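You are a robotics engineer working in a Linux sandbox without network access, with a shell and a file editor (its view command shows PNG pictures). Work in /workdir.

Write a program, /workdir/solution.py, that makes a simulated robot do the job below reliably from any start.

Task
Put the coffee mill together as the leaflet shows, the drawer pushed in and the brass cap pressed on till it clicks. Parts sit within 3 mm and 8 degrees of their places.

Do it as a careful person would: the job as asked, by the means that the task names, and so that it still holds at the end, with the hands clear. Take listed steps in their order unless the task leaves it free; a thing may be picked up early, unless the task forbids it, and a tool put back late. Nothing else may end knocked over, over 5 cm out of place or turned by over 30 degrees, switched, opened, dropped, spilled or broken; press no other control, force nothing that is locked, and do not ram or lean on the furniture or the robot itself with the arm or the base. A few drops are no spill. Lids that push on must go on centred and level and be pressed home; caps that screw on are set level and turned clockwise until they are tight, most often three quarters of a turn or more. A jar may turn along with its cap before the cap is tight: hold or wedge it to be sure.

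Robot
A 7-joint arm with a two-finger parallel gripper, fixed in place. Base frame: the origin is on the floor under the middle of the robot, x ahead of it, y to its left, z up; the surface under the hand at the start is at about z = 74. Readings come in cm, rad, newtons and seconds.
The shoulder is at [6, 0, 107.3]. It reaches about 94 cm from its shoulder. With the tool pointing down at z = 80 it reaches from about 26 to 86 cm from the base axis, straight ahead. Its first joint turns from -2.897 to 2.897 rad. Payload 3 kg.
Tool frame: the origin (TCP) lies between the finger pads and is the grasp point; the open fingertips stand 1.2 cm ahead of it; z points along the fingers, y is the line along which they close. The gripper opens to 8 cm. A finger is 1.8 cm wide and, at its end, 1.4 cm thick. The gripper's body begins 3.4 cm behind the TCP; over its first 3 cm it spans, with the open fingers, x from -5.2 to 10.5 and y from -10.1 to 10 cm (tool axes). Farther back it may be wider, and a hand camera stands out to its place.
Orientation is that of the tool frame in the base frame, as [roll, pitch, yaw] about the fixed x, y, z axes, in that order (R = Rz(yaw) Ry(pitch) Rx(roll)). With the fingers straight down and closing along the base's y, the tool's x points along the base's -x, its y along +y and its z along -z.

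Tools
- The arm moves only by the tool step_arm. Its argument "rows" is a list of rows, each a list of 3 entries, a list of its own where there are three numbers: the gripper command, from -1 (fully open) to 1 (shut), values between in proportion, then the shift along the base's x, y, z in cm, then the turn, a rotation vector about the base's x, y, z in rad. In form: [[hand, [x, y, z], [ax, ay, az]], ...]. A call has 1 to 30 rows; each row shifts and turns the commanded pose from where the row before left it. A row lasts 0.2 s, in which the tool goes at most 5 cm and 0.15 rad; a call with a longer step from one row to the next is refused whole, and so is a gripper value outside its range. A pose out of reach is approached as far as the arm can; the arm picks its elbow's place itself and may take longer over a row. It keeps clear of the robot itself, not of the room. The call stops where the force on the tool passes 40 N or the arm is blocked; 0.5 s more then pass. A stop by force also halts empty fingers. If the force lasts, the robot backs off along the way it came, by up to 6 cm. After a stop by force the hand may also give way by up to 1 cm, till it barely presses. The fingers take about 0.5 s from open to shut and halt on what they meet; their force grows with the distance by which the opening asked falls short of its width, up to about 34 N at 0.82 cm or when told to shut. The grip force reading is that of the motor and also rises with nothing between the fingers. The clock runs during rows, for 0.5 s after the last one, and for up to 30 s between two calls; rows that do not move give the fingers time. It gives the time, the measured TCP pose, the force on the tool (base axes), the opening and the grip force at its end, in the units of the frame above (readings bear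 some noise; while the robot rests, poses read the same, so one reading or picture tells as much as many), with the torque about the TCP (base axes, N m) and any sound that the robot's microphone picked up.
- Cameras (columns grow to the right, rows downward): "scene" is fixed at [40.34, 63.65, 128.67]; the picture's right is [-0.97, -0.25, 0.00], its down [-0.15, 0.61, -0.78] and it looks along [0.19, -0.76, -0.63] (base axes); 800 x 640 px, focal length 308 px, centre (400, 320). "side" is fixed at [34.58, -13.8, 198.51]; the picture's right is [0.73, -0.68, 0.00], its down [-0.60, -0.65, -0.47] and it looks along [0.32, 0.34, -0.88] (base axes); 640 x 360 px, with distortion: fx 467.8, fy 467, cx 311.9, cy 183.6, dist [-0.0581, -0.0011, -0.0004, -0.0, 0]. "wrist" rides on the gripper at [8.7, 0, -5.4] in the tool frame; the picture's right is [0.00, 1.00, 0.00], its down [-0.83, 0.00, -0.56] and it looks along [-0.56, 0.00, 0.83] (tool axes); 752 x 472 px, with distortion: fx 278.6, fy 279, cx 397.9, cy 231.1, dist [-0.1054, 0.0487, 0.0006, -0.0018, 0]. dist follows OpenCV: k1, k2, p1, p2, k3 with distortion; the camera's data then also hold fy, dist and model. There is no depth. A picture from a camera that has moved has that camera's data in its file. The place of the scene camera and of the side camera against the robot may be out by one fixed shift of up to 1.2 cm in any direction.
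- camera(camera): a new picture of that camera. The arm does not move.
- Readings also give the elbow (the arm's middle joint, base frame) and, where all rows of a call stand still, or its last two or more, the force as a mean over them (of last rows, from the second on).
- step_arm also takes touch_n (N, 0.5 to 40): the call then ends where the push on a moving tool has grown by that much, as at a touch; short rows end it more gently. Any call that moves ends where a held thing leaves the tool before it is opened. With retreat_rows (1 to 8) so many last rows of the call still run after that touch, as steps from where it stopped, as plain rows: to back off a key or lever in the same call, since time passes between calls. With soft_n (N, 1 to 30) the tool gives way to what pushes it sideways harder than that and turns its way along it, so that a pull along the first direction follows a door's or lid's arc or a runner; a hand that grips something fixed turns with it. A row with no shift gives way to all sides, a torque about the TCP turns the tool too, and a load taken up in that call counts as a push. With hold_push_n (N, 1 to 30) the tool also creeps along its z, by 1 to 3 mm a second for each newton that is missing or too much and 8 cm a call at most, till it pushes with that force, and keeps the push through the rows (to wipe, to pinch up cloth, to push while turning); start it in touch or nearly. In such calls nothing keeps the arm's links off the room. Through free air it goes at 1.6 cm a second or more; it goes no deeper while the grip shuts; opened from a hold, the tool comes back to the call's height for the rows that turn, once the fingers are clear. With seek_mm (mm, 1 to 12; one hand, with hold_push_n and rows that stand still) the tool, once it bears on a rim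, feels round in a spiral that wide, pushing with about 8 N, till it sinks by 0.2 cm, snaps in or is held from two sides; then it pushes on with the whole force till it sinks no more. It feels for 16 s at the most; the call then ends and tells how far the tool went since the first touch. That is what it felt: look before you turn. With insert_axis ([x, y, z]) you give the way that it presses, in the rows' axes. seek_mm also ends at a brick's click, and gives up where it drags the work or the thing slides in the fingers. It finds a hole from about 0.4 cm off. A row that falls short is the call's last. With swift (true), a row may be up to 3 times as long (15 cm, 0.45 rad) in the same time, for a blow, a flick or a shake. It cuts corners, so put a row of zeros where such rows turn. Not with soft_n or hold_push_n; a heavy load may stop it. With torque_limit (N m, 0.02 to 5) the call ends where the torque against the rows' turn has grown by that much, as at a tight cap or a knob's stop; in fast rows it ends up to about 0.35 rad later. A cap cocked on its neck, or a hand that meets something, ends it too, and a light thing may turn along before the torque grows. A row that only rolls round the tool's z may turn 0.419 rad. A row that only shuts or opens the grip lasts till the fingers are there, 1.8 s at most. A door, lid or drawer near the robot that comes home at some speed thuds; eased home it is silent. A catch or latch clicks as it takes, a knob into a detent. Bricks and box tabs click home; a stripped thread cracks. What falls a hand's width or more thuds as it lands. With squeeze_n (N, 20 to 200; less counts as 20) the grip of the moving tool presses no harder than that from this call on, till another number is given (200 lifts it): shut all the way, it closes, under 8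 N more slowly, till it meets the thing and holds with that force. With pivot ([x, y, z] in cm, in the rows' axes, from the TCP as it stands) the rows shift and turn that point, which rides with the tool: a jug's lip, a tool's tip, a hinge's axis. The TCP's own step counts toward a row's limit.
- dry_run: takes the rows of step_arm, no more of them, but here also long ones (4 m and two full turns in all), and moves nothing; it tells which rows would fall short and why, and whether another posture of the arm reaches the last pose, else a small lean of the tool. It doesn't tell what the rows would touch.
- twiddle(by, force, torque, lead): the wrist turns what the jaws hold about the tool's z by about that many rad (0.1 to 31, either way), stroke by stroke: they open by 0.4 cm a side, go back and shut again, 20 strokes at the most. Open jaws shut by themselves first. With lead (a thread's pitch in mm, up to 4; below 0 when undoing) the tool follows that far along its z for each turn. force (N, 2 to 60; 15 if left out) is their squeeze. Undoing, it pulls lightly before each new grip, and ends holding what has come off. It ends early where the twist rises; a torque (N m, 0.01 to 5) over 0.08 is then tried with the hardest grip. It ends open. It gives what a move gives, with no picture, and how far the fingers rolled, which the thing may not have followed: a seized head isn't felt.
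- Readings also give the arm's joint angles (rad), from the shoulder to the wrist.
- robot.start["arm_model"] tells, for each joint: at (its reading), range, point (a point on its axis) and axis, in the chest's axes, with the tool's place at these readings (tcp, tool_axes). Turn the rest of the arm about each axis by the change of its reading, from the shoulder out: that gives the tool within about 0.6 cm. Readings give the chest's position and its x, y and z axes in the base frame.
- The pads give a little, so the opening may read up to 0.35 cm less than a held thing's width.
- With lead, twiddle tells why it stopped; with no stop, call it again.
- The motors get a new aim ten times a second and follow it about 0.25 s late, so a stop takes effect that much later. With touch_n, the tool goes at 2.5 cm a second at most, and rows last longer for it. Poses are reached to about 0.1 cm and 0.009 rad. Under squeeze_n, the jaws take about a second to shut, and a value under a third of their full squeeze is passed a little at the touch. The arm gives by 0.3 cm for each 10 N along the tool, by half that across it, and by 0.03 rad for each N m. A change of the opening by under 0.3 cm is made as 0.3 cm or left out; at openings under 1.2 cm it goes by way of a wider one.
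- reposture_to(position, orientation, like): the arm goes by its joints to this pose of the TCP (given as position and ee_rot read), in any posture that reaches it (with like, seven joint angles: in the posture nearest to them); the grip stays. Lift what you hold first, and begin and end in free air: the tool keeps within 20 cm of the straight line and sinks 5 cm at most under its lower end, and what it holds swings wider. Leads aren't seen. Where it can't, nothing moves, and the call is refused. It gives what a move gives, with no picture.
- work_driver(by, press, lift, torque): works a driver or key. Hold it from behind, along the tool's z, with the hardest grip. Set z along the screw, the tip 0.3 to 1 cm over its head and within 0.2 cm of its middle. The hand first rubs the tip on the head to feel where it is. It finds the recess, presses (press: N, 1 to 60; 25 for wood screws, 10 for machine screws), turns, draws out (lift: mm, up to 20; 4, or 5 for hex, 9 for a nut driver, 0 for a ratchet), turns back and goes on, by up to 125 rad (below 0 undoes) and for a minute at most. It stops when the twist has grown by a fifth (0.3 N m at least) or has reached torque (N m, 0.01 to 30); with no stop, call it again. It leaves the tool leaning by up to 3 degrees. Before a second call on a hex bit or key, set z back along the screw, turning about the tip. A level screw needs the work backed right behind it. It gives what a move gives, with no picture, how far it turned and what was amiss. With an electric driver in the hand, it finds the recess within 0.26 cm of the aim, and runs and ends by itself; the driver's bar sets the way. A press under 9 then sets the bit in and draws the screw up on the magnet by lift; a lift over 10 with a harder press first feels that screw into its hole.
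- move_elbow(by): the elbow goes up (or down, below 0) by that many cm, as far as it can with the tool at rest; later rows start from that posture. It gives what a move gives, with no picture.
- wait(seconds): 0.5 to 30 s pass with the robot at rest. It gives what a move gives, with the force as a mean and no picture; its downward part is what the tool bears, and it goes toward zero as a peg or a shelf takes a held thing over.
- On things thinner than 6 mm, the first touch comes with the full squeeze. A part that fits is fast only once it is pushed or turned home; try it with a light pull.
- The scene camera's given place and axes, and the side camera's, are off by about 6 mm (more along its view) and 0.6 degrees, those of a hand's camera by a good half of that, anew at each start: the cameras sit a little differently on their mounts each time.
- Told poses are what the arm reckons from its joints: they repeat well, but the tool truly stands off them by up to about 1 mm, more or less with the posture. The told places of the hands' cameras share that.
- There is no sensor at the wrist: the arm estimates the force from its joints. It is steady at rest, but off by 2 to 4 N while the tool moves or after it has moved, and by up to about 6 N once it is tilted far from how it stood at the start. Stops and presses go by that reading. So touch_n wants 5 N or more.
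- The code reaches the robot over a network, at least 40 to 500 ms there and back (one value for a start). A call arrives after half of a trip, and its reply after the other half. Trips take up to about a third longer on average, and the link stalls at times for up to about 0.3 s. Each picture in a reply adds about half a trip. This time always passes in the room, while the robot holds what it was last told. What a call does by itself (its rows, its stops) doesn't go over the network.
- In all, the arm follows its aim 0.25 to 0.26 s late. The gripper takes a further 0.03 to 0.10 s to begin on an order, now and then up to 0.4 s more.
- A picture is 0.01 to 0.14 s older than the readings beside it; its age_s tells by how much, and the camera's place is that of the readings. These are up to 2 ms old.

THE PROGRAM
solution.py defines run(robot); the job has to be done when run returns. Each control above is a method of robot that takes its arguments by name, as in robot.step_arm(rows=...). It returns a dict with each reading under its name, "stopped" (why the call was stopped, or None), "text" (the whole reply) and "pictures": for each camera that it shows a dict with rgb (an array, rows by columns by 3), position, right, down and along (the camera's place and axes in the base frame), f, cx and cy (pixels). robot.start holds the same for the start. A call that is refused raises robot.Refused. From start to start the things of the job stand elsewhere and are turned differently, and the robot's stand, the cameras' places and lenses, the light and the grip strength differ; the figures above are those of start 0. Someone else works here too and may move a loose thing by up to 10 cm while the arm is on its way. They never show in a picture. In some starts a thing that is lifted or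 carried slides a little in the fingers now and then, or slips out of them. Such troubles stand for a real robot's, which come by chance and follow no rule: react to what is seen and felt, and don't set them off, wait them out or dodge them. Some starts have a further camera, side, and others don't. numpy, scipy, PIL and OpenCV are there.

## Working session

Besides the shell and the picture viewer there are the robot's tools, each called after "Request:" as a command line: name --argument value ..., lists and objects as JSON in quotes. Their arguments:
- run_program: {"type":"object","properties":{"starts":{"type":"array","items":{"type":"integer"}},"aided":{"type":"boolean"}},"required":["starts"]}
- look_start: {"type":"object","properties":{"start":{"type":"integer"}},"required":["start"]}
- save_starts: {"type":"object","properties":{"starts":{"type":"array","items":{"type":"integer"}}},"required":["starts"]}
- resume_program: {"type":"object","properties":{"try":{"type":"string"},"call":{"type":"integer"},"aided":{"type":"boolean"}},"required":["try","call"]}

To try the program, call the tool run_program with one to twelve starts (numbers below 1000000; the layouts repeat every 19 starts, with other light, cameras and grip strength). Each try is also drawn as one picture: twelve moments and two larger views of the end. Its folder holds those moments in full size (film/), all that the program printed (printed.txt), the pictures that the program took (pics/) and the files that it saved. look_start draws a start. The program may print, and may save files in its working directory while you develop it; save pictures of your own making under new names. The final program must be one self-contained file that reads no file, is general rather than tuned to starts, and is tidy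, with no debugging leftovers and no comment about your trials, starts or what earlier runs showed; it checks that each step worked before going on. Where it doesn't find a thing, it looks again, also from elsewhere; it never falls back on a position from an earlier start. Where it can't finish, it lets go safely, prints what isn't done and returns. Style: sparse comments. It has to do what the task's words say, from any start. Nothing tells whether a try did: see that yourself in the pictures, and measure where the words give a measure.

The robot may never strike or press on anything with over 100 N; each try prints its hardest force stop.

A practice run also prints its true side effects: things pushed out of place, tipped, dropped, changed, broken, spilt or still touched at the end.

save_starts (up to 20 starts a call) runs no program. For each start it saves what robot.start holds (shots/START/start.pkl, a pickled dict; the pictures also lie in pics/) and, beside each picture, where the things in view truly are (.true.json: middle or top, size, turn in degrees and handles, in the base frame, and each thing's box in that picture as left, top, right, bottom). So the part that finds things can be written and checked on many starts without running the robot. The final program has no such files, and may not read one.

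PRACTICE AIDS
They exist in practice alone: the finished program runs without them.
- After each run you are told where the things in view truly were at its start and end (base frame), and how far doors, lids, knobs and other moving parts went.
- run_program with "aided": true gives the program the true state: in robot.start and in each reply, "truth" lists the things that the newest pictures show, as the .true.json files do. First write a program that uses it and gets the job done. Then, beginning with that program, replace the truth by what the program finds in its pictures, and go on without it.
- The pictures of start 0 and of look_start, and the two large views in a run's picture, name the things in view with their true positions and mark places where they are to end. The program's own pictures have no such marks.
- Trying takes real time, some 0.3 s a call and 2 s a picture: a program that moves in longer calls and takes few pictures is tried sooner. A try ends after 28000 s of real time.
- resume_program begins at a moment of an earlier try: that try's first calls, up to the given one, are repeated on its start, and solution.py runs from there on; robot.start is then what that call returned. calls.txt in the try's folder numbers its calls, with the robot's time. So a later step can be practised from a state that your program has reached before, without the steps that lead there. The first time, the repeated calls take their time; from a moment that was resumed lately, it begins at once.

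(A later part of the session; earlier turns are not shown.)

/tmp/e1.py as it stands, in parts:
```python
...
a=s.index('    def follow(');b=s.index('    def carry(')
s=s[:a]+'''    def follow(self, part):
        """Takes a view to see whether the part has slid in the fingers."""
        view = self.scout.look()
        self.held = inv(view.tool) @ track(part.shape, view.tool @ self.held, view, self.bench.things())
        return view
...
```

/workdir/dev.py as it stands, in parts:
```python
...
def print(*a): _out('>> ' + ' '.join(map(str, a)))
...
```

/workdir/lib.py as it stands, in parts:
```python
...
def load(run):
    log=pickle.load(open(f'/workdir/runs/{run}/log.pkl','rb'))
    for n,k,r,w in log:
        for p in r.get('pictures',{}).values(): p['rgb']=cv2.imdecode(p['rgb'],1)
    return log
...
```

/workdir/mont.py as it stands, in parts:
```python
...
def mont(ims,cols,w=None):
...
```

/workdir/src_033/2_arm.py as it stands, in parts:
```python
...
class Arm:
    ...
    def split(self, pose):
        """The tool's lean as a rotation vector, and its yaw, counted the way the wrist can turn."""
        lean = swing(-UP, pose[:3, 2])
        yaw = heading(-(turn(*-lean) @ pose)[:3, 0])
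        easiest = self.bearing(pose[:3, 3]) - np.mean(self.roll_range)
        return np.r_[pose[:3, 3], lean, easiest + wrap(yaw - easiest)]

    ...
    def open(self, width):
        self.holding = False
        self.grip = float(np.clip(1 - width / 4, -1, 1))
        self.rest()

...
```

View /workdir/runs/033_start2007/film.png

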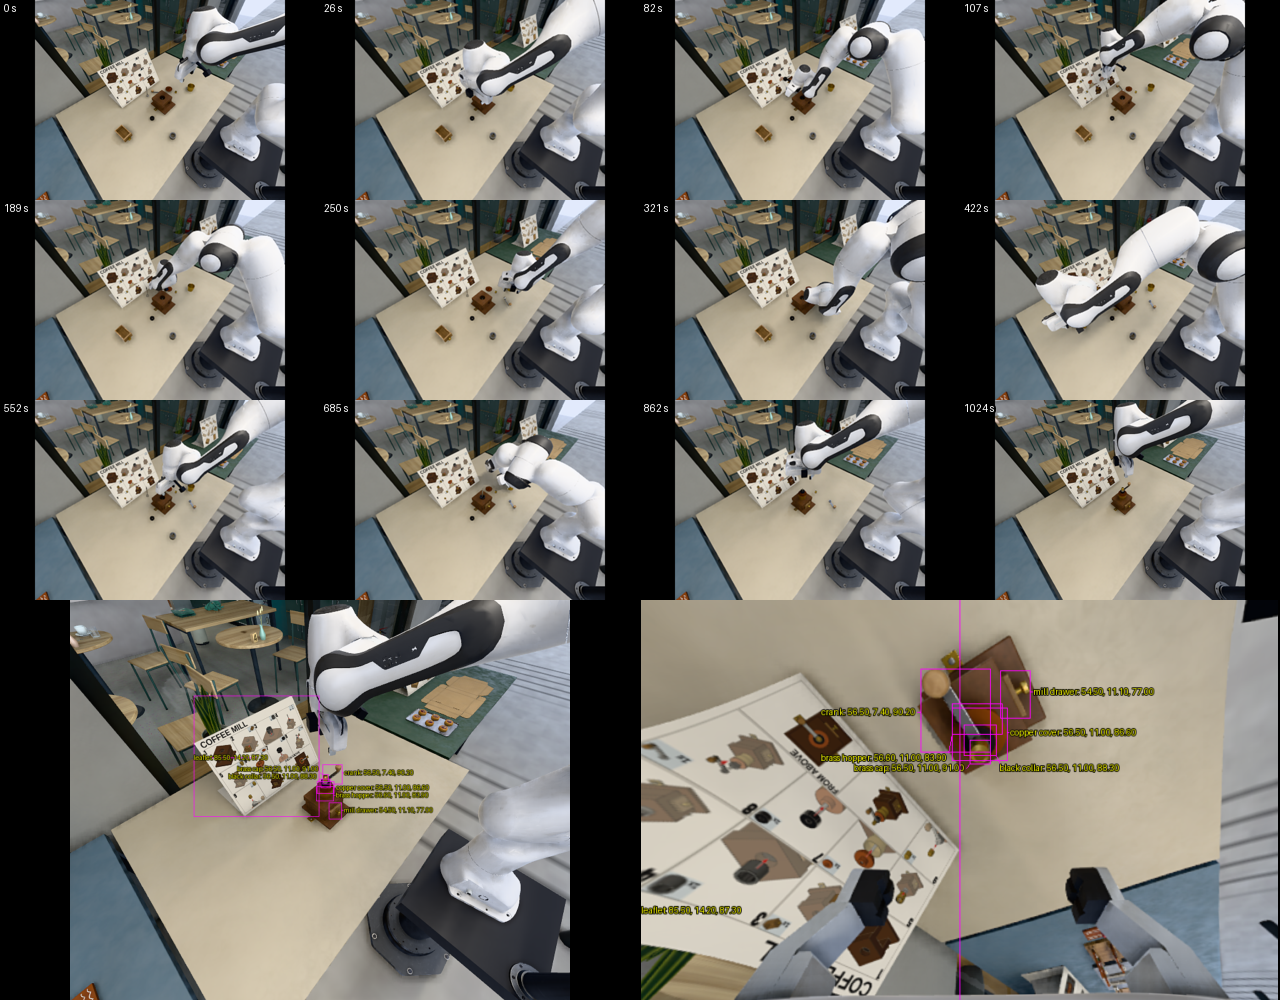

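```bash
cd /workdir && cat runs/033_start2007/printed.txt; ls runs/033_start2007/pics | head -300 | tr '\n' ' '; echo; sed -n 23,215p runs/033_start2007/calls.txt | awk '{printf "%s:%s:%s  ", $1,$2,substr($4,1,4)}'; cat mont.py; cat runs/033_start2007/pics/$(ls runs/033_start2007/pics | grep json | sed -n 5p)
```

```text
The crank slipped out of the fingers.
The drawer is in place.
The ring burr is in place.
The burr shaft is in place.
The hopper is in place.
The cover is in place.
The collar is in place.
The crank is in place.
The cap is in place.
The coffee mill is put together.
000_scene.json 000_scene.png 000_side.json 000_side.png 000_wrist.json 000_wrist.png 002_wrist.json 002_wrist.png 004_wrist.json 004_wrist.png 007_wrist.json 007_wrist.png 009_wrist.json 009_wrist.png 012_wrist.json 012_wrist.png 014_wrist.json 014_wrist.png 017_wrist.json 017_wrist.png 019_wrist.json 019_wrist.png 023_wrist.json 023_wrist.png 027_wrist.json 027_wrist.png 035_wrist.json 035_wrist.png 038_wrist.json 038_wrist.png 053_wrist.json 053_wrist.png 057_wrist.json 057_wrist.png 060_wrist.json 060_wrist.png 064_wrist.json 064_wrist.png 069_wrist.json 069_wrist.png 073_wrist.json 073_wrist.png 077_wrist.json 077_wrist.png 079_wrist.json 079_wrist.png 090_wrist.json 090_wrist.png 099_wrist.json 099_wrist.png 102_wrist.json 102_wrist.png 106_wrist.json 106_wrist.png 110_wrist.json 110_wrist.png 114_wrist.json 114_wrist.png 119_wrist.json 119_wrist.png 124_wrist.json 124_wrist.png 126_wrist.json 126_wrist.png 136_wrist.json 136_wrist.png 146_wrist.json 146_wrist.png 150_wrist.json 150_wrist.png 154_wrist.json 154_wrist.png 158_wrist.json 158_wrist.png 162_wrist.json 162_wrist.png 166_wrist.json 166_wrist.png 171_wrist.json 171_wrist.png 173_wrist.json 173_wrist.png 183_wrist.json 183_wrist.png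 186_wrist.json 186_wrist.png 189_wrist.json 189_wrist.png 193_wrist.json 193_wrist.png 197_wrist.json 197_wrist.png 201_wrist.json 201_wrist.png 205_wrist.json 205_wrist.png 207_wrist.json 207_wrist.png 217_wrist.json 217_wrist.png 224_wrist.json 224_wrist.png 236_wrist.json 236_wrist.png 242_wrist.json 242_wrist.png 247_wrist.json 247_wrist.png 249_wrist.json 249_wrist.png 262_wrist.json 262_wrist.png 267_wrist.json 267_wrist.png 272_wrist.json 272_wrist.png 276_wrist.json 276_wrist.png 282_wrist.json 282_wrist.png 284_wrist.json 284_wrist.png 293_wrist.json 293_wrist.png 298_wrist.json 298_wrist.png 305_wrist.json 305_wrist.png 309_wrist.json 309_wrist.png 315_wrist.json 315_wrist.png 317_wrist.json 317_wrist.png 330_wrist.json 330_wrist.png 335_wrist.json 335_wrist.png 341_wrist.json 341_wrist.png 346_wrist.json 346_wrist.png 352_wrist.json 352_wrist.png 354_wrist.json 354_wrist.png 364_wrist.json 364_wrist.png 371_wrist.json 371_wrist.png 376_wrist.json 376_wrist.png 380_wrist.json 380_wrist.png 385_wrist.json 385_wrist.png 387_wrist.json 387_wrist.png 394_wrist.json 394_wrist.png 400_wrist.json 400_wrist.png 405_wrist.json 405_wrist.png 409_wrist.json 409_wrist.png 412_wrist.json 412_wrist.png 415_wrist.json 415_wrist.png 418_wrist.json 418_wrist.png 422_wrist.json 422_wrist.png 426_wrist.json 426_wrist.png 430_wrist.json 430_wrist.png 434_wrist.json 434_wrist.png 436_wrist.json 436_wrist.png 448_wrist.json 448_wrist.png 453_wrist.json 453_wrist.png 462_wrist.json 462_wrist.png 466_wrist.json 466_wrist.png 470_wrist.json 470_wrist.png 472_wrist.json 472_wrist.png 480_wrist.json 480_wrist.png 485_wrist.json 485_wrist.png 491_wrist.json 491_wrist.png 495_wrist.json 495_wrist.png 508_wrist.json 508_wrist.png 512_wrist.json 512_wrist.png 
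23:67.0:step  24:69.9:step  25:72.8:step  26:75.5:step  27:76.8:step  28:77.0:came  29:81.6:step  30:81.8:came  31:82.9:step  32:83.8:step  33:84.7:step  34:87.0:step  35:88.3:step  36:90.0:step  37:91.1:step  38:94.5:step  39:97.8:step  40:100.9:step  41:102.4:step  42:102.7:came  43:106.2:step  44:107.3:step  45:107.5:came  46:111.1:step  47:112.2:step  48:112.4:came  49:137.0:step  50:138.1:step  51:138.3:came  52:141.2:step  53:143.5:step  54:144.6:step  55:144.8:came  56:147.6:step  57:149.9:step  58:151.0:step  59:151.2:came  60:177.3:step  61:178.6:step  62:178.8:came  63:183.1:step  64:183.3:came  65:184.5:step  66:185.4:step  67:186.3:step  68:188.6:step  69:189.8:step  70:193.7:step  71:196.9:step  72:198.8:step  73:199.1:came  74:201.9:step  75:203.7:step  76:205.2:step  77:208.4:step  78:211.5:step  79:214.7:step  80:216.0:step  81:216.2:came  82:219.6:step  83:220.7:step  84:220.9:came  85:224.4:step  86:225.5:step  87:225.7:came  88:249.5:step  89:250.6:step  90:250.8:came  91:253.6:step  92:255.9:step  93:257.0:step  94:257.2:came  95:260.0:step  96:262.3:step  97:263.4:step  98:263.6:came  99:288.7:step  100:291.6:step  101:292.7:step  102:292.9:came  103:297.1:step  104:297.3:came  105:298.4:step  106:299.3:step  107:300.2:step  108:303.8:step  109:305.1:step  110:308.5:step  111:309.9:move  112:311.6:step  113:311.8:came  114:313.7:step  115:318.3:step  116:319.6:step  117:321.1:step  118:324.3:step  119:327.4:step  120:328.8:move  121:330.1:step  122:330.3:came  123:333.7:step  124:335.2:move  125:336.3:step  126:336.5:came  127:340.1:step  128:341.2:step  129:341.4:came  130:363.6:step  131:364.7:step  132:364.9:came  133:367.7:step  134:370.0:step  135:371.1:step  136:371.3:came  137:374.1:step  138:376.4:step  139:377.5:step  140:377.7:came  141:401.0:step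  142:404.2:step  143:405.5:step  144:405.7:came  145:409.9:step  146:410.1:came  147:411.4:step  148:412.3:step  149:413.2:step  150:415.5:step  151:417.0:step  152:418.9:step  153:421.0:step  154:422.3:step  155:422.5:came  156:426.1:step  157:427.2:step  158:427.4:came  159:431.0:step  160:432.1:step  161:432.3:came  162:454.0:step  163:455.1:step  164:455.3:came  165:458.2:step  166:460.5:step  167:461.6:step  168:461.8:came  169:464.6:step  170:466.9:step  171:468.0:step  172:468.2:came  173:491.3:step  174:492.8:step  175:493.0:came  176:497.2:step  177:497.4:came  178:498.5:step  179:499.4:step  180:500.3:step  181:502.4:step  182:503.7:step  183:506.6:step  184:509.3:step  185:510.8:step  186:511.9:step  187:512.1:came  188:515.1:step  189:516.0:step  190:516.9:step  191:523.6:step  192:525.7:step  193:525.9:came  194:528.6:step  195:529.9:step  196:531.8:step  197:533.3:step  198:536.3:step  199:538.8:step  200:545.4:step  201:546.5:step  202:550.6:step  203:552.1:step  204:552.3:came  205:554.9:step  206:556.2:move  207:558.5:step  208:559.8:move  209:560.9:step  210:561.1:came  211:564.9:step  212:567.0:step  213:568.3:move  214:569.6:step  215:569.8:came  import sys,cv2,numpy as np
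def mont(ims,cols,w=None):
    ims=[cv2.imread(i) if isinstance(i,str) else i for i in ims]
    if w: ims=[cv2.resize(i,(w,int(i.shape[0]*w/i.shape[1])),interpolation=cv2.INTER_AREA if w<i.shape[1] else cv2.INTER_CUBIC) for i in ims]
    H=max(i.shape[0] for i in ims);W=max(i.shape[1] for i in ims)
    rows=(len(ims)+cols-1)//cols
    o=np.zeros((rows*H,cols*W,3),np.uint8)
    for k,i in enumerate(ims):
        if i.ndim==2: i=np.dstack([i]*3)
        o[k//cols*H:k//cols*H+i.shape[0],k%cols*W:k%cols*W+i.shape[1]]=i
    return o
if __name__=='__main__':
    cv2.imwrite(sys.argv[1],mont(sys.argv[4:],int(sys.argv[2]),int(sys.argv[3])))
{"position": [47.96, 9.04, 109.22], "right": [-0.2098, 0.9778, 0.0046], "down": [0.8063, 0.1704, 0.5664], "along": [0.5531, 0.1225, -0.8241], "f": 278.6, "cx": 397.9, "cy": 231.1, "fy": 279.0, "dist": [-0.1054, 0.0487, 0.0006, -0.0018, 0], "model": "radial", "age_s": 0.024}
```

```bash
cd /workdir && cat src/2_arm.py src/4_plan.py
```

```text
# The arm

class Dropped(Exception):
    """The held part has left the fingers."""


class Failed(Exception):
    """A step did not work."""


def pointing(yaw, lean=0.0):
    """Fingers down with the camera looking along yaw; lean raises the camera's side."""
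    return turn(z=yaw) @ turn(y=np.pi + lean)


class Arm:
    def __init__(self, robot):
        self.robot = robot
        self.reading = robot.start
        self.grip = -1.0
        self.holding = False
        self.clicked = False
        model = robot.start["arm_model"]
        points = np.array(model["point"] + [model["tcp"]]) + robot.start["chest position"]
        self.shoulder = points[1]
        self.upper, self.fore = norm(points[3] - points[1]), norm(points[5] - points[3])
        self.hand_length = (points[7] - points[5]) @ model["axis"][6]
        self.hand_offset = norm(np.cross(points[7] - points[5], model["axis"][6]))
        self.roll_range = model["range"][6]

    @property
    def pose(self):
        pose = shift(*self.reading["position"])
        pose[:3, :3] = Rotation.from_euler("xyz", self.reading["ee_rot"]).as_matrix()
        return pose

    @property
    def opening(self):
        return self.reading["opening"]

    def bearing(self, point):
        return heading(point[:2] - self.shoulder[:2])

    def posture(self, pose):
        """Elbow, wrist, wrist bend and last joint's angle with the elbow up."""
        along = pose[:3, 2]
        flange = pose[:3, 3] - self.hand_length * along
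        wrist = flange - self.hand_offset * unit(flange - self.shoulder)
        for _ in range(5):
            span = wrist - self.shoulder
            length, out = norm(span), unit(span)
            ahead = min((length**2 + self.upper**2 - self.fore**2) / (2 * length), self.upper)
            elbow = self.shoulder + ahead * out + np.sqrt(self.upper**2 - ahead**2) * unit(UP - out[2] * out)
            forearm = unit(wrist - elbow)
            onward = forearm + 0.5 * unit(out * [1, 1, 0])
            side = unit(onward - (onward @ along) * along)
            side *= np.sign(np.cross(side, along) @ np.cross(UP, out)) or 1
            wrist = flange - self.hand_offset * side
        bend = np.arctan2(forearm @ side, forearm @ along)
        roll, easiest = np.arctan2(side @ pose[:3, 1], -side @ pose[:3, 0]), np.mean(self.roll_range)
        return elbow, wrist, bend, easiest + wrap(roll - easiest)

    def strain(self, pose):
        """Near 0 where the arm is at ease, 1 or more where it cannot go."""
        _, wrist, bend, roll = self.posture(pose)
        span = norm(wrist - self.shoulder)
        spare_roll = np.ptp(self.roll_range) / 2 - abs(roll - np.mean(self.roll_range))
        spares = ((self.upper + self.fore - span) / 5, (span - 24) / 6,
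                  (bend + 0.1) / 0.4, (spare_roll - 0.2) / 0.5)
        return max(0.0, 1 - min(spares))

    def within_reach(self, pose):
        """The pose, drawn along its bearing to where the arm is at ease."""
        easy = apply(shift(*self.shoulder) @ turn(z=self.bearing(pose[:3, 3])), [50, 0, 0])
        for _ in range(20):
            if self.strain(pose) > 0.6:
                pose = shift(*0.1 * (easy - pose[:3, 3])[:2]) @ pose
        return pose

    def _rows(self, rows, **options):
        for first in range(0, len(rows), 30):
            self.reading = self.robot.step_arm(rows=rows[first:first + 30], **options)
            stopped = self.reading["stopped"]
            self.clicked |= any(sound in str(self.reading.get("heard")) for sound in ("snap", "click"))
            if self.holding and (self.opening < 0.2 or "left the tool" in (stopped or "")):
                self.holding = False
                raise Dropped
            if stopped or "out of reach" in self.reading["text"]:
                return False
        return True

    def split(self, pose):
        """The tool's lean as a rotation vector, and its yaw, counted the way the wrist can turn."""
        lean = swing(-UP, pose[:3, 2])
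        yaw = heading(-(turn(*-lean) @ pose)[:3, 0])
        easiest = self.bearing(pose[:3, 3]) - np.mean(self.roll_range)
        return np.r_[pose[:3, 3], lean, easiest + wrap(yaw - easiest)]

    def path(self, start, goal, step=3.5, spin=0.12):
        a, b = self.split(start), self.split(goal)
        count = int(np.ceil(max(1, norm((b - a)[:3]) / step, norm((b - a)[3:]) / spin)))
        while True:
            poses = [twist(v[:6]) @ pointing(v[6]) for v in np.linspace(a, b, count + 1)]
            if all(norm(rotvec(q @ inv(p))) < 0.145 for p, q in zip(poses, poses[1:])):
                return poses[1:]
            count += 1

    def move(self, *goals, step=3.5, spin=0.12, rest=0, **options):
        """Goes through the poses in straight lines; False if something stopped the tool."""
        poses = [self.pose]
        for goal in goals:
            poses += self.path(poses[-1], goal, step, spin)
        rows = [[self.grip, (b - a)[:3, 3].tolist(), rotvec(b @ inv(a)).tolist()]
                for a, b in zip(poses, poses[1:])]
        return self._rows(rows + self._still(rest), **options)

    def travel(self, *goals, step=3.5, spin=0.12):
        """A move through free air, in stages between which the elbow is brought back up."""
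        poses = [self.pose]
        for goal in goals:
            poses += self.path(poses[-1], goal, step, spin)
        for stage in np.array_split(poses[1:], np.ceil(len(poses) / 14)):
            if not self.move(*stage, step=5.0, spin=0.145):
                self.raise_elbow()
                if self.reading["stopped"] or not self.move(stage[-1], step=step, spin=spin):
                    return False
            self.raise_elbow()
        return True

    def raise_elbow(self):
        if norm(self.posture(self.pose)[0] - self.reading["elbow"]) > 9:
            self.reading = self.robot.move_elbow(by=20)

    def face(self, bearing):
        """Swings round to a bearing; if the robot's own mast is in the way, passes inside it."""
        def at(angle, reach, height):
            return shift(*self.shoulder) @ turn(z=angle) @ shift(reach, 0, height) @ pointing(0)

        goal = at(bearing, 50, 3)
        try:
            self.reading = self.robot.reposture_to(
                position=goal[:3, 3].tolist(), orientation=Rotation.from_matrix(goal[:3, :3]).as_euler("xyz").tolist(),
                like=[bearing, 0, 0, 2.1, 0, 1.1, 0])
        except self.robot.Refused:
            start = self.bearing(self.pose[:3, 3])
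            aside = np.clip(start + 0.9 * np.sign(start - bearing), -3.1, 3.1)
            away = [at(angle, 45, 5) for angle in np.linspace(start, aside, 3)[1:]]
            overhead = [at(angle, 12, 38) for angle in np.linspace(aside, bearing, 4)]
            self.travel(*away, *overhead, goal)

    def _still(self, count):
        return [[self.grip, [0, 0, 0], [0, 0, 0]]] * count

    def rest(self):
        self._rows(self._still(2))

    def settle(self, goal):
        """Goes exactly to a pose close by; False if something is in the way."""
        for _ in range(3):
            if norm((goal - self.pose)[:3, 3]) < 0.035 and norm(rotvec(goal @ inv(self.pose))) < 0.005:
                break
            self.move(goal, step=0.5, spin=0.05, touch_n=15)
            if self.reading["stopped"]:
                return False
        return True

    def open(self, width):
        self.holding = False
        self.grip = float(np.clip(1 - width / 4, -1, 1))
        self.rest()

    def shut(self, width):
        """Closes gently on a thing; True if it is about that wide."""
        closing = [[1 - step / 4, [0, 0, 0], [0, 0, 0]] for step in np.arange(self.opening - 0.6, width - 0.5, -0.6)]
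        self.grip = 1.0
        self._rows(closing + self._still(3))
        return self.opening > 0.3 and -0.6 < self.opening - width < 0.45



# The parts, and ways to handle them

@dataclass(eq=False)
class Part:
    name: str
    shape: Shape
    seat: np.ndarray    # its place, in the mill's frame
    entry: float        # how far above its seat it first meets the mill
    floor: float        # the fingertips stay above this height on it
    waist: float        # the middle of the pads stays above this one
    steady: float       # let go at up to this tilt, it rights itself
    round: bool = True

    def __str__(self):
        return self.name


@dataclass
class Grasp:
    approach: np.ndarray    # the tool's pose in the part's frame before the jaws close
    tool: np.ndarray        # the same after they have drawn the part into line
    opening: float
    width: float
    risk: float

    def at(self, pose):
        return pose @ self.approach


PARTS = drawer, ring, shaft, hopper, cover, collar, crank, cap = (
    Part("drawer", DRAWER, shift(-5.1, 0, 1), 0.0, 2.45, 2.0, 0.9, round=False),
    Part("ring burr", RING, shift(z=6.1), 1.5, 1.65, 1.3, 0.8),
    Part("burr shaft", SHAFT, shift(z=6.1), 2.6, 0.0, 7.87, 0.2),
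    Part("hopper", HOPPER, shift(z=7.6), 1.1, 2.8, 2.0, 0.6),
    Part("cover", COVER, shift(z=11.6), 5.5, 1.12, 0.5, 1.2),
    Part("collar", COLLAR, shift(z=13.7), 3.4, 0.17, 0.6, 1.0),
    Part("crank", CRANK, shift(z=14.9) @ turn(z=-QUARTER), 2.2, 0.13, 0.5, 0.4, round=False),
    Part("cap", CAP, shift(z=16.15), 0.95, 0.2, 0.8, 0.6),
)
KNOB = 6.8
DRAWER_RUN = 5.1
DRAWER_LANE = np.array([((-27, -3, 3), (-5, 3, 30)), ((-17.5, -6, 0), (-5, 6, 30)), ((-19, -10.5, 6), (-3, 10.5, 30))])

HAND = np.array([
    ((-2.0, -10.3, -5.5), (2.0, 10.3, -3.35)),
    ((-2.6, -10.3, -8.0), (2.6, 10.3, -5.5)),
    ((-3.2, -10.3, -13.0), (3.2, 10.3, -8.0)),
    ((-3.7, -9.0, -15.6), (3.7, 0.0, -11.0)),
    ((-5.25, -1.7, -8.4), (0.0, 1.7, -4.55)),
    ((0.0, -0.6, -10.2), (8.5, 0.6, -6.9)),
    ((7.3, -1.3, -8.4), (8.8, 1.3, -5.55)),
    ((8.8, -1.3, -8.4), (11.1, 1.3, -4.95)),
])
WRIST_RADIUS, FOREARM_RADIUS = 4.9, 6.5
CLEARANCE = 2.0
LEANS = np.radians([0, 8, -8, 16, -16, 23, -23, -30, 32, 42, 52])
YAWS = np.radians(np.arange(0, 360, 15))
EASY = 3.5


def hand_boxes(opening):
    half = opening / 2
    finger = np.array([((-0.9, half, -1.2), (0.9, half + 1.7, FINGERTIP)),
                       ((-1.2, half, -3.4), (1.2, half + 2.8, -1.2))])
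    return np.r_[HAND, finger, np.sort(finger * [1, -1, 1], axis=1)]


def bounds(points):
    return np.array([[points.min(0), points.max(0)]])


def lowest(pose, boxes):
    return pose[2, 3] + (boxes * pose[2, :3]).min(1).sum(1).min()


def gap(boxes, points):
    if not len(points):
        return np.inf
    beyond = np.maximum(boxes[:, None, 0] - points, points - boxes[:, None, 1]).clip(0)
    return np.sqrt(np.square(beyond).sum(2).min())


def upright(pose):
    return tilt(pose) < 0.2


def alike(part, first, second, within):
    change, middle = inv(first) @ second, part.shape.middle
    angle = tilt(change) if part.round else norm(rotvec(change))
    return norm(apply(change, middle) - middle) < within and angle < 0.14


def lean_of(tool):
    return tilt(tool @ pointing(0))


def lying(part, angle=0.0, pitch=0.0):
    """The part tipped by that angle, resting on the plane z = 0 with its middle over the origin."""
    tipped = turn(y=angle) if part.round else turn(y=pitch) @ turn(x=angle)
    x, y, _ = apply(tipped, part.shape.middle)
    return shift(-x, -y, -apply(tipped, part.shape.points)[:, 2].min()) @ tipped


def squared(part, pose):
    """The same pose, told the way that lying() does; a slight tilt is taken for none."""
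    axis = -pose[:3, 2] if part in (ring, collar) and pose[2, 2] < 0 else pose[:3, 2]
    if axis[2] > (0.99 if part.round else 0.999):
        attitude = turn(z=heading(pose[:3, 0]))
    elif part.round:
        attitude = turn(z=heading(axis)) @ turn(y=np.arctan2(norm(axis[:2]), axis[2]))
    else:
        attitude = turn(*rotvec(pose))
    return shift(*apply(pose, part.shape.middle)) @ attitude @ shift(*-part.shape.middle)


def holds(part, pose, makeshift):
    """Where the part can be held: (x, floor, waist, whether it is round there, risk)."""
    found = [(2.8 * (part is drawer), part.floor, part.waist, part.round, 0.0)]
    if makeshift and part is drawer:
        found.append((6.5, part.floor, part.waist, False, 0.0))
    if makeshift and part is crank:
        found.append((KNOB, 1.4, part.waist, True, 0.0))
    if part is shaft and not upright(pose):
        found += [(0.0, -1.0, waist, True, 0.5 * abs(waist - 6.4) - 0.7) for waist in (0.6, 3.5, 5.0, 6.4, 9.2, 10.2)]
    return found


def manners(part, makeshift):
    """How far ahead of the hold, how much higher and with what lean the hand may close."""
    found = [(0.0, 0.0, lean) for lean in LEANS]
    if makeshift and part is not shaft:
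        found += itertools.product((0.45, -0.45), [0.0], LEANS)
    if makeshift and part in (drawer, collar, cap):
        higher = 0.43 if part is collar else 0.6
        found += itertools.product((0.0, 0.45, -0.45), [higher], np.radians(np.arange(-12, 17, 4)))
    return found


def closings(part, pose, is_round, makeshift):
    """The hand's yaws from which the jaws can line the part up: (yaw, the turn that takes, whether by its ends)."""
    limit = 0.2 if not makeshift else 1.1 if part is shaft else 0.55
    for yaw in heading(pose[:3, 2 if is_round and tilt(pose) > 0.01 else 0]) + YAWS:
        across = (inv(pose) @ turn(z=yaw))[:3, 1]
        by_ends = part is not shaft and abs(across[2]) > 0.7
        lining_up = swing(across, unit(across * ([0, 0, 1] if by_ends else [is_round, 1, 0]) + [0, 1e-6, 0]))
        if norm(lining_up) < limit:
            yield yaw, lining_up, by_ends


def grasps(part, pose, makeshift):
    """Ways to take the part where it lies. The makeshift ones do for moving it about, not for fitting it."""
    bottom, top = bounds(apply(pose, part.shape.points))[0, :, 2]
    for along, floor, waist, is_round, risk in holds(part, pose, makeshift):
        for yaw, lining_up, by_ends in closings(part, pose, is_round, makeshift):
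            for ahead, higher, lean in manners(part, makeshift):
                hand = pointing(yaw, lean)
                tips = apply(hand, [(-0.9, 0, FINGERTIP), (0.9, 0, FINGERTIP)])
                point = apply(pose, [along, 0, max(waist, floor + higher - (tips @ pose[:3, 2]).min())])
                point[2] = max(top - 0.9 if by_ends else point[2], bottom + 0.12 - tips[:, 2].min())
                approach = inv(pose) @ shift(*point + apply(turn(z=yaw), [ahead, 0, 0])) @ hand
                awkward = 2 * (abs(ahead) + higher + by_ends) + 4 * norm(lining_up)
                grasp = closed(part, approach, lining_up, risk + awkward)
                if grasp:
                    yield grasp
                if grasp and makeshift and is_round and 1.5 < grasp.width < 6 and norm(lining_up) < 0.1:
                    for aside in np.array([1, -1]) * (3.4 - grasp.width / 2):
                        yield Grasp(grasp.approach @ shift(y=aside), grasp.tool, 8.0, grasp.width, grasp.risk + 2)


def closed(part, approach, lining_up, risk):
    """The grasp that comes of closing the jaws there, if the part fits the hand."""
    def between(tool, reach):
        x, y, z = apply(inv(tool), part.shape.cloud).T
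        return y[(abs(x) < reach) & (z < FINGERTIP)]

    tool = shift(*approach[:3, 3]) @ turn(*lining_up) @ shift(*-approach[:3, 3]) @ approach
    if part.round and abs(tool[2, 1]) < 0.7:
        tool = turn(z=QUARTER - heading(tool[:, 1])) @ tool
        tool = turn(z=np.pi * (tool[0, 2] < -0.01)) @ tool
    local, gripped = apply(inv(tool), part.shape.cloud), between(tool, 0.9)
    if len(gripped) and gap(HAND[:1], local[local[:, 2] < -2]) > 0.1 and gap(HAND[1:], local[local[:, 2] < -4]) > 0.5:
        centring = shift(y=(gripped.min() + gripped.max()) / 2)
        span = max(np.ptp(gripped), 2 * abs(between(approach @ centring, 1.0)).max(initial=0))
        if span < 7:
            return Grasp(approach @ centring, tool @ centring, min(8.0, span + 1.6), np.ptp(gripped), risk)


class Bench:
    """What stands where, as far as the pictures have shown, and how the hand gets at it."""

    def __init__(self, arm, mill, leaflet, places):
        self.arm, self.mill, self.leaflet = arm, mill, leaflet
        self.places = [place for place in apply(inv(mill), places) if -25 < place[0] < 3 and 17 < norm(place) < 40]
        self.poses = {}
        self.fitted = []
        self.balked = []    # tool poses on the way to which the hand met something

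    def things(self, *without):
        return [(MILL, self.mill), (LEAFLET, self.leaflet)] + [
            (part.shape, pose) for part, pose in self.poses.items() if part not in without]

    def loose(self):
        return [part for part in self.poses if part not in self.fitted]

    def points(self, part):
        return apply(self.poses[part], part.shape.cloud)

    def cloud(self, *without):
        points = np.vstack([apply(pose, shape.cloud) for shape, pose in self.things(*without)])
        return points[np.unique((points / 0.5).round(), axis=0, return_index=True)[1]]

    def overlaps(self, part, pose):
        """Whether the part would reach well into something; the mill's socket and shaft do not count."""
        shape = part.shape
        points = np.vstack([apply(place, other.cloud) for other, place in self.things(part)])
        points = points[norm(points - apply(pose, shape.middle), axis=1) < shape.radius]
        points = apply(inv(pose), points[norm((points - self.mill[:3, 3])[:, :2], axis=1) > 2.1])
        nearest = KDTree(shape.skin).query(points, 4)[1]
        depths = ((shape.skin[nearest] - points[:, None]) * shape.skin_normals[nearest]).sum(2).min(1)
        return (depths > 0.3).sum() > 2

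    def room(self, tool, boxes, cloud):
        """How far boxes on the tool and the forearm are from the points, and the hand from the table."""
        local = apply(inv(tool), cloud)
        nearby = ((local > boxes.min((0, 1)) - 3) & (local < boxes.max((0, 1)) + 3)).all(1)
        gaps = [gap(boxes, local[nearby]), lowest(tool, HAND) - TABLE]
        elbow, wrist, _, _ = self.arm.posture(tool)
        bulge = 8 * unit(np.cross(tool[:3, 2], tool[:3, 3] - wrist))
        forearm = np.linspace([wrist - bulge, wrist, wrist + bulge], elbow, 8)[:5].reshape(-1, 3)
        neck = apply(tool, np.linspace((0, 0, -13), (0, 0, -27), 8))
        for axis, radius in ((neck, WRIST_RADIUS), (forearm, FOREARM_RADIUS)):
            high = cloud[cloud[:, 2] > axis[:, 2].min() - radius - 3]
            gaps += [gap(np.stack([axis, axis], 1), high) - radius, axis[:, 2].min() - radius - TABLE]
        return min(gaps)

    def above_table(self, tool, opening):
        return min(lowest(tool, HAND) - 0.45, lowest(tool, hand_boxes(opening))) > self.mill[2, 3]

    def leeway(self, tool, opening, cloud):
        """The room beside the hand, leaving out what lies under the fingertips."""
        boxes = hand_boxes(opening)
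        return self.room(tool, boxes, cloud[cloud[:, 2] > lowest(tool, boxes)])

    def cost(self, tool, opening, cloud):
        strain = max(self.arm.strain(tool), self.arm.strain(shift(z=8) @ tool))
        room = self.leeway(tool, opening, cloud) if strain < 1 else 0
        balks = sum(norm(tool - other) < 0.8 for other in self.balked)
        return 3 * strain**2 + 1.5 / min(room, 3) + lean_of(tool) + 3 * balks if room > 0.45 else np.inf

    def picks(self, part, cloud, makeshift):
        pose = self.poses[part]
        for grasp in grasps(part, pose, makeshift):
            cost = grasp.risk + self.cost(grasp.at(pose), grasp.opening, cloud)
            if cost < np.inf:
                yield cost, grasp

    def easy(self, part, cloud):
        return any(cost < EASY for cost, _ in self.picks(part, cloud, False))

    def plan(self, part, picks, targets):
        """The easiest way to take the part to one of the targets: (grasp, target), or None."""
        cloud = self.cloud(part)
        least, best, known = np.inf, None, {}
        for first, grasp in sorted(picks, key=lambda pick: pick[0]) if targets else []:
            if first + 0.5 > least or not self.above_table(targets[0] @ grasp.tool, grasp.width + 1.4):
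                continue
            here = grasp.at(self.poses[part])
            yaw, bearing = self.arm.split(here)[-1], self.arm.bearing(here[:3, 3])
            for target in targets:
                there = target @ grasp.tool
                total = first + 0.1 * abs(yaw - bearing) + 0.25 * abs(self.arm.split(there)[-1] - yaw)
                if total + 0.5 + lean_of(there) < least:
                    key = tuple(there.round(2).flat)
                    if key not in known:
                        known[key] = self.cost(there, grasp.width + 1.2, cloud)
                    if total + known[key] < least:
                        least, best = total + known[key], (grasp, target)
        return best

    def seats(self, part):
        """The poses in which the part is let go at the mill."""
        if part is drawer:
            return [self.mill @ shift(-DRAWER_RUN) @ part.seat]
        return [self.mill @ part.seat @ turn(z=yaw) for yaw in (YAWS if part.round else [0])]

    def at_seat(self, part):
        return alike(part, self.mill @ part.seat, self.poses[part], 0.4)

    def short_of_seat(self, part):
        """Poses on the part's way into the mill."""
        out, run = (-self.mill[:3, 0], DRAWER_RUN + 3) if part is drawer else (UP, part.entry + 0.3)
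        return [shift(*way * out) @ self.mill @ part.seat @ turn(z=yaw)
                for way in np.arange(0, run, 0.5) for yaw in (np.arange(-0.6, 0.7, 0.15) if part is crank else [0])]

    def entered(self, part):
        return any(alike(part, pose, self.poses[part], 0.6) for pose in self.short_of_seat(part))

    def in_lane(self, points):
        return drawer not in self.fitted and gap(DRAWER_LANE, apply(inv(self.mill), points)) < 1.0

    def free_spots(self, part, near, angle=0.0):
        """Poses on the table near that pose, tipped by angle, with room around them."""
        cloud = self.cloud(part)
        footprint = bounds(apply(lying(part), np.r_[part.shape.points, part.shape.points + 20 * UP]))
        spots = []
        for place in self.places:
            pose = self.mill @ shift(*place) @ turn(*rotvec(part.seat))
            if not self.in_lane(apply(pose @ lying(part), part.shape.cloud)):
                room = gap(footprint, apply(inv(pose), cloud))
                way = norm((pose - near)[:2, 3]) + norm(place)
                spots += [(way - 6 * min(room, 7), pose)] * int(room > 2.5)
        spots.sort(key=lambda spot: spot[0])
        yaws = YAWS[::2] if part.round or angle else [0]
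        return [pose @ turn(z=yaw) @ lying(part, angle) for _, pose in spots[:5] for yaw in yaws]

    def set_aside(self, part):
        """A plan that takes the part into the open and, if one grasp can, stands it upright."""
        pose, cloud = self.poses[part], self.cloud(part)
        picks = list(self.picks(part, cloud, makeshift=not (upright(pose) and self.easy(part, cloud))))
        endings = [(angle, 0) for angle in np.linspace(0, part.steady, 4)]
        endings += [(part.steady, height) for height in (1, 2, 3) if part is cover]
        endings += [(QUARTER, 0), (1.9, 0), (tilt(pose), 0)]
        for angle, height in endings:
            if picks and angle <= tilt(pose) + 0.6 * (angle == QUARTER):
                spots = self.free_spots(part, pose, angle if part.round or pose[2, 1] > 0 else -angle)
                plan = self.plan(part, picks, [shift(z=height) @ spot for spot in spots])
                if plan:
                    return plan

    def resting_place(self, part, held):
        """Where to set down the part that the hand holds in that way."""
        cloud, now = self.cloud(), self.arm.pose
        tools = [shift(*spot[:2, 3]) @ level for spot in self.free_spots(part, now)
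                 for level in [twist([0, 0, 0, *share * swing((now @ held)[:3, 2], UP)]) @ turn(*rotvec(now))
                               for share in (1, 0.5, 0)]]
        tools = [shift(z=self.mill[2, 3] - apply(tool @ held, part.shape.points)[:, 2].min()) @ tool for tool in tools]
        opening = self.arm.opening + 1.2
        return min(tools, key=lambda tool: self.cost(tool, opening, cloud) + 5 * tilt(tool @ held)) @ held

    def blockers(self, part):
        """Loose parts that keep the hand from this one."""
        def away(other):
            return gap(bounds(self.points(part)), self.points(other))

        near = sorted((other for other in self.loose() if other is not part and away(other) < 13), key=away)
        for count in range(1, len(near) + 1):
            if any(self.picks(part, self.cloud(part, *near[:count]), True)):
                return near[:count][::-1]
        return []

    def next_move(self, part):
        """What to take next so as to get the part fitted: (part, grasp, target, whether that fits it)."""
        built = np.vstack([self.cloud(*PARTS)] + [apply(self.mill @ each.seat, each.shape.cloud) for each in PARTS])
        hindering = [other for other in self.loose()
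                     if other is not part and (self.in_lane(self.points(other)) or not self.easy(other, built))]
        for wanted in hindering + [part]:
            if wanted is part and upright(self.poses[part]):
                plan = self.plan(part, self.picks(part, self.cloud(part), False), self.seats(part))
                if plan:
                    return part, *plan, True
            plan = self.set_aside(wanted)
            if plan:
                return wanted, *plan, False
            for blocker in self.blockers(wanted):
                plan = self.set_aside(blocker)
                if plan:
                    return blocker, *plan, False
        raise Failed(f"the hand cannot get at the {part}")

    def lifted(self, tool, boxes, cloud):
        while self.room(tool, boxes, cloud) < CLEARANCE or lowest(tool, boxes) < TABLE + CLEARANCE:
            tool = shift(z=1.0) @ tool
        return tool

    def route(self, goal, boxes, level):
        """Tool poses that lead up, across at level or as much higher as is needed, and down toward the goal."""
        start, cloud = self.arm.pose, self.cloud()
        level = max(level, min(start[2, 3], goal[2, 3]))
        way = [shift(z=level - tool[2, 3]) @ tool for tool in [start] + self.arm.path(start, goal, step=2.5)]
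        lifts = maximum_filter([self.lifted(tool, boxes, cloud)[2, 3] - level for tool in way], 3)
        lifts = np.minimum(np.maximum.accumulate(lifts), np.maximum.accumulate(lifts[::-1])[::-1])
        return [shift(z=lift) @ tool for lift, tool in zip(lifts, way)] + [self.lifted(goal, boxes, cloud)]

    def go(self, goal, load=None):
        """Takes the tool to the goal, the last bit by touch; load is the points of what it holds, in its frame."""
        boxes, level = hand_boxes(self.arm.opening), TABLE + 15
        if load is not None:
            boxes, level = np.r_[boxes, bounds(load)], TABLE
        route = self.route(goal, boxes, level)
        if not self.arm.travel(*route):
            raise Failed("the arm was stopped on its way")
        return route[-1] is goal or self.arm.move(goal, step=0.5, touch_n=10)

    def viewpoint(self, point, height, yaw):
        """A free pose within reach from which the hand's camera sees the point."""
        tool = shift(*point[:2], TABLE + height) @ pointing(self.arm.bearing(point) + yaw)
        return self.lifted(self.arm.within_reach(tool), hand_boxes(8), self.cloud())
```

```bash
cd /workdir && cat > mlab.py <<'E'
import sys,glob,cv2,json,numpy as np
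from mont import mont
d=glob.glob('runs/'+sys.argv[1])[0];a,b=int(sys.argv[2]),int(sys.argv[3])
calls=[l.split() for l in open(d+'/calls.txt') if 'camera' in l]
P=sorted(glob.glob(d+'/pics/*_wrist.png'))[1:]
ims=[]
for c,p in zip(calls,P):
    if a<=int(c[0])<=b:
        im=cv2.imread(p);j=json.load(open(p[:-3]+'json'))
        cv2.putText(im,f"{c[0]} t={c[1]} {j['position']}",(5,30),0,.9,(255,0,0),2);ims.append(im)
cv2.imwrite('v/a.png',mont(ims,int(sys.argv[4]) if len(sys.argv)>4 else 4,int(sys.argv[5]) if len(sys.argv)>5 else 480))
E
python mlab.py 033_start2007 28 130
```

```text
(no output)
```

View /workdir/v/a.png

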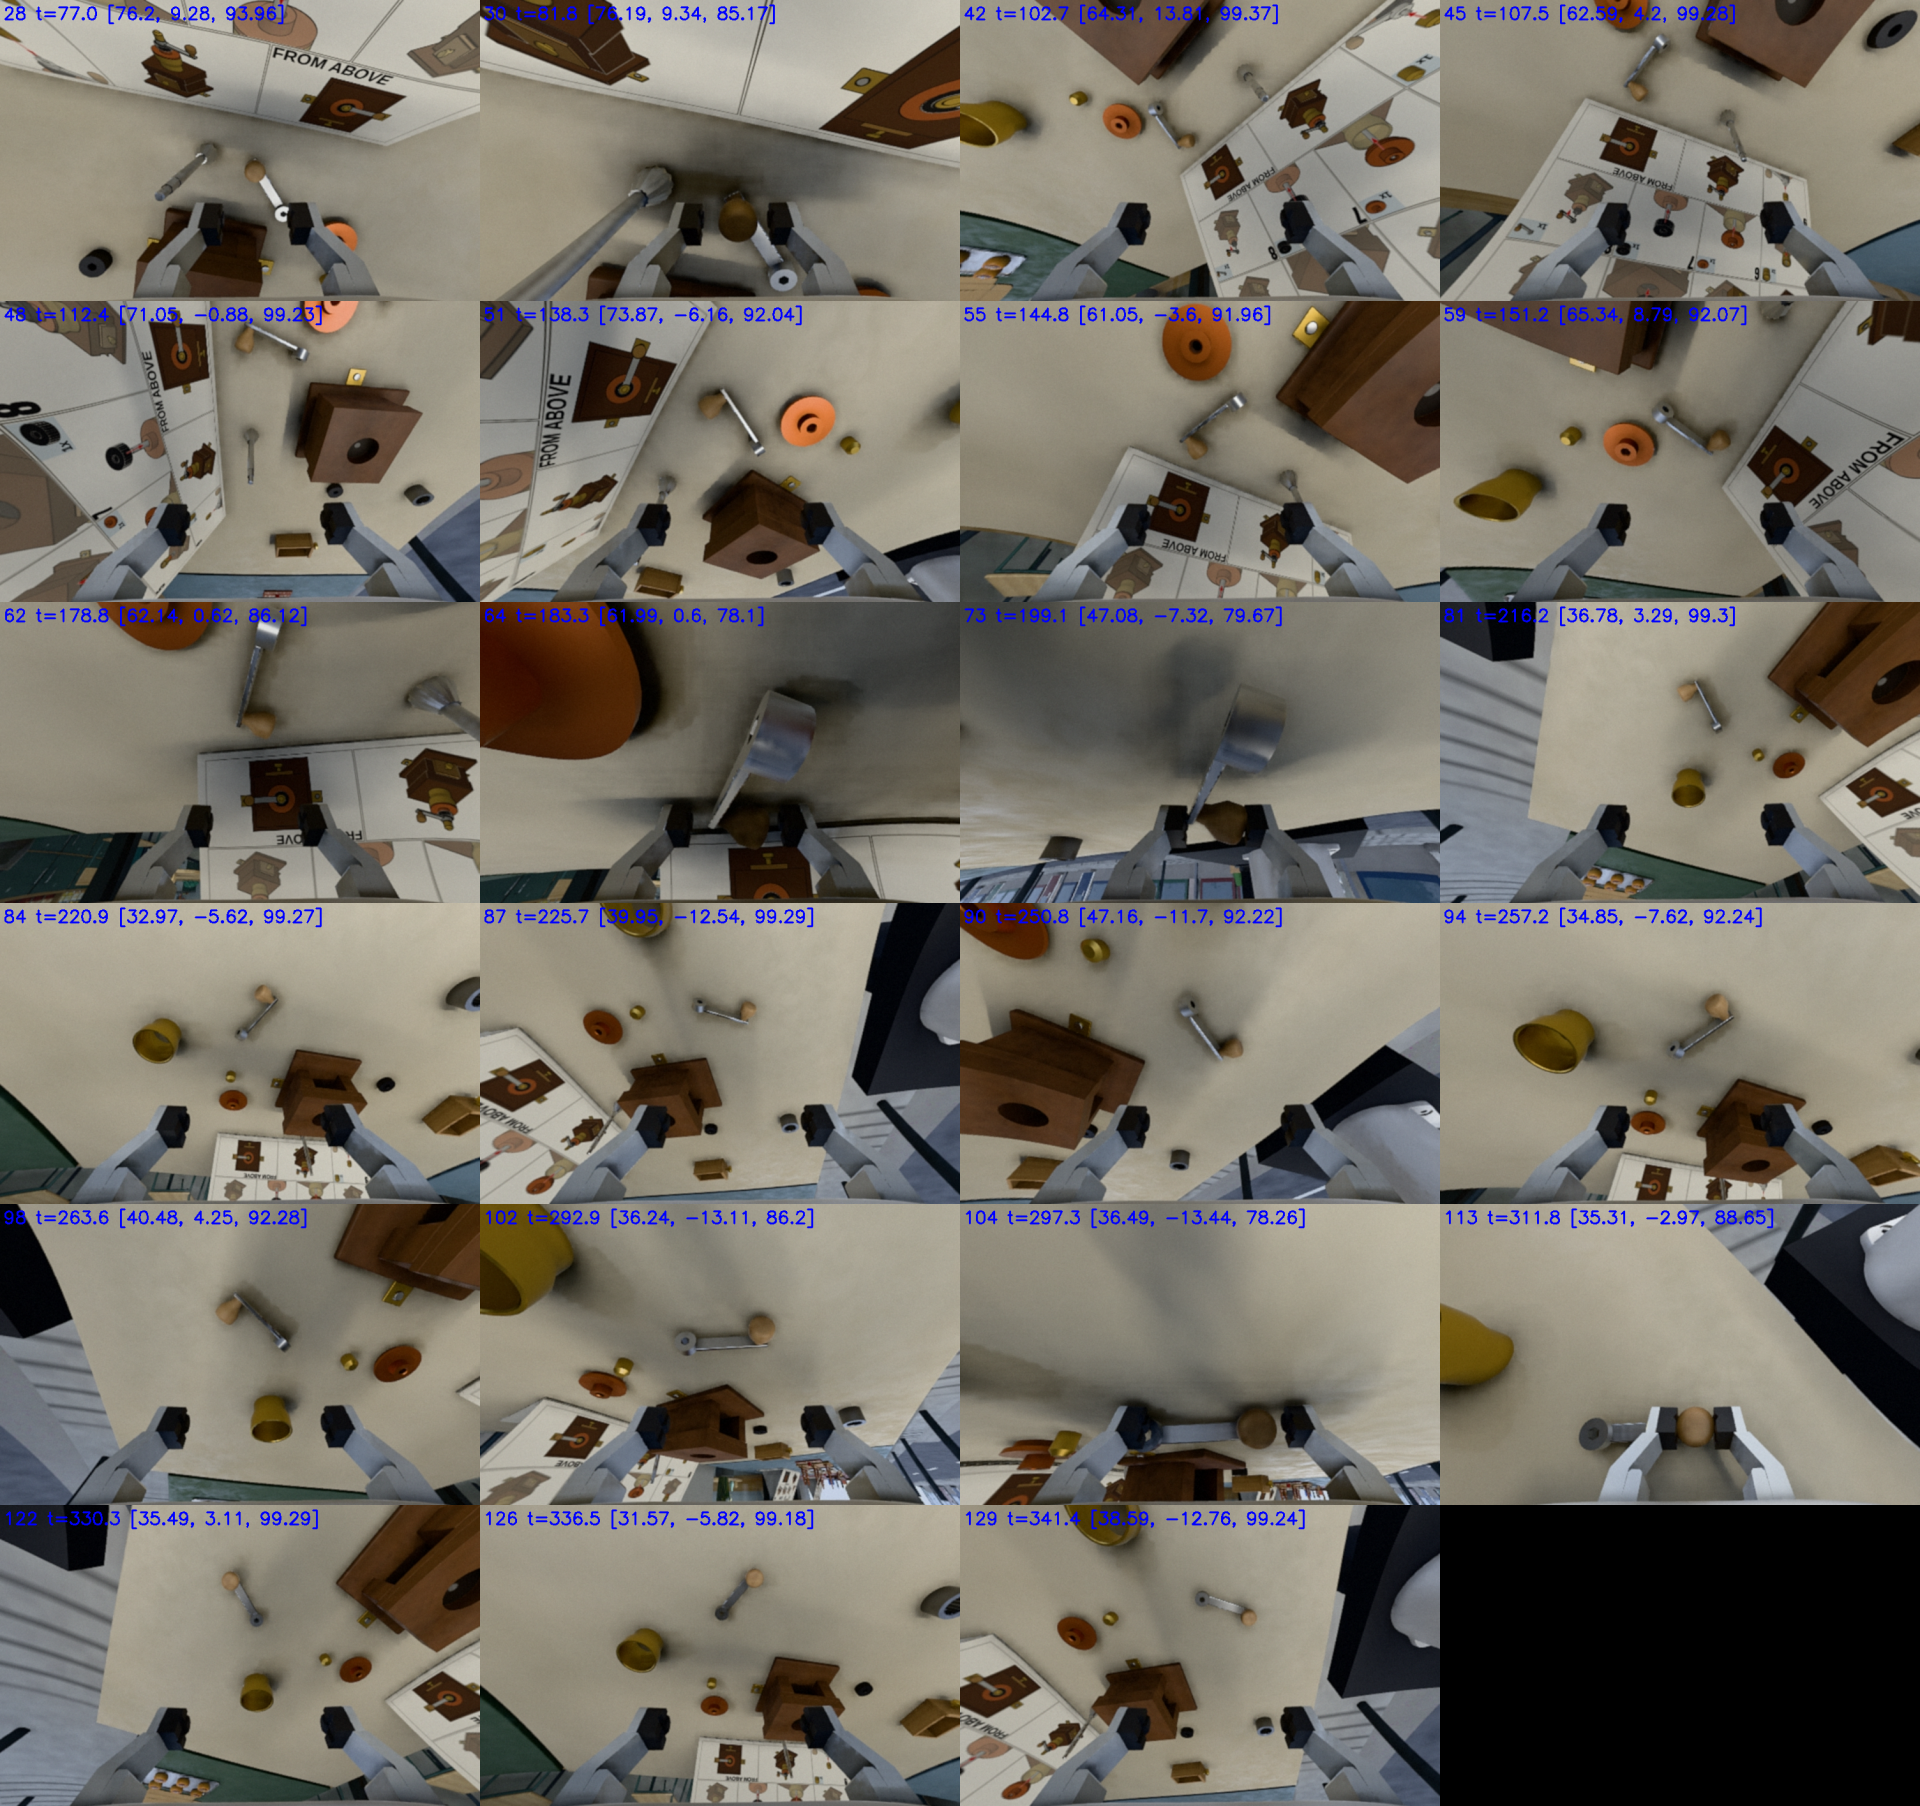

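```bash
cd /workdir && cp solution.py solution_033.py && cat > solution.py <<'E'
def run(robot):
    print(robot.start["text"][:700])
E
```

```text
(no output)
```

Request:
resume_program --try "033_start2007" --call 130

```text
start 2007: the program ran to its end; ended at 364 s after 0 calls; force stops 1, the hardest at 84 N; side effects: none; picture: runs/034_start2007/film.png
truly, at the start (base frame, cm): mill drawer middle [57.1, 46.1, 76.0], turned -87.0 degrees; ring burr middle [33.9, 26.1, 75.3], turned -114.0 degrees; burr shaft middle [70.7, 13.6, 79.5], turned -73.0 degrees; brass hopper middle [48.8, -17.2, 76.3], turned -38.0 degrees; copper cover middle [62.6, -4.4, 75.0], turned 21.0 degrees; black collar middle [52.8, 25.8, 74.6], turned -125.0 degrees; crank middle [68.1, 5.7, 75.5], turned 42.0 degrees; brass cap middle [55.9, -5.7, 74.9], turned -23.0 degrees
truly, at the end (base frame, cm): mill drawer middle [57.1, 46.1, 76.0], turned -87.0 degrees; ring burr middle [33.9, 26.1, 75.3], turned -114.0 degrees; burr shaft middle [70.7, 13.6, 79.5], turned -73.0 degrees; brass hopper middle [48.8, -17.2, 76.3], turned -38.0 degrees; copper cover middle [62.6, -4.4, 75.0], turned 21.0 degrees; black collar middle [52.8, 25.8, 74.6], turned -125.0 degrees; crank middle [38.5, -4.0, 75.5], turned 151.0 degrees; brass cap middle [55.9, -5.7, 74.9], turned -23.0 degrees
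clock: 363.6
position: [41.72, -4.4, 87.51]
ee_rot: [-3.138, -0.002, -1.063]
contact_force: [0.5, 0.1, 0.9]
wrist_torque: [-0.11, 0.2, 0.15]
opening: 7.98
grasp_force: 0.1
joint angles: [0.464, -0.169, -0.646, 2.852, -0.241, 0.433, -2.033]
elbow: [9.28, -3.9, 139.61]
joints allow a turn about the tool's z of: [4.189, -2.269]
chest position: [0.0, 0.0, 107.3]
chest axes: [[1.0, 0.0, 0.0], [0.0, 1.0, 0.0], [0.0, 0.0, 1.0]]
stops so far: 1, the hardest at 84 N
```

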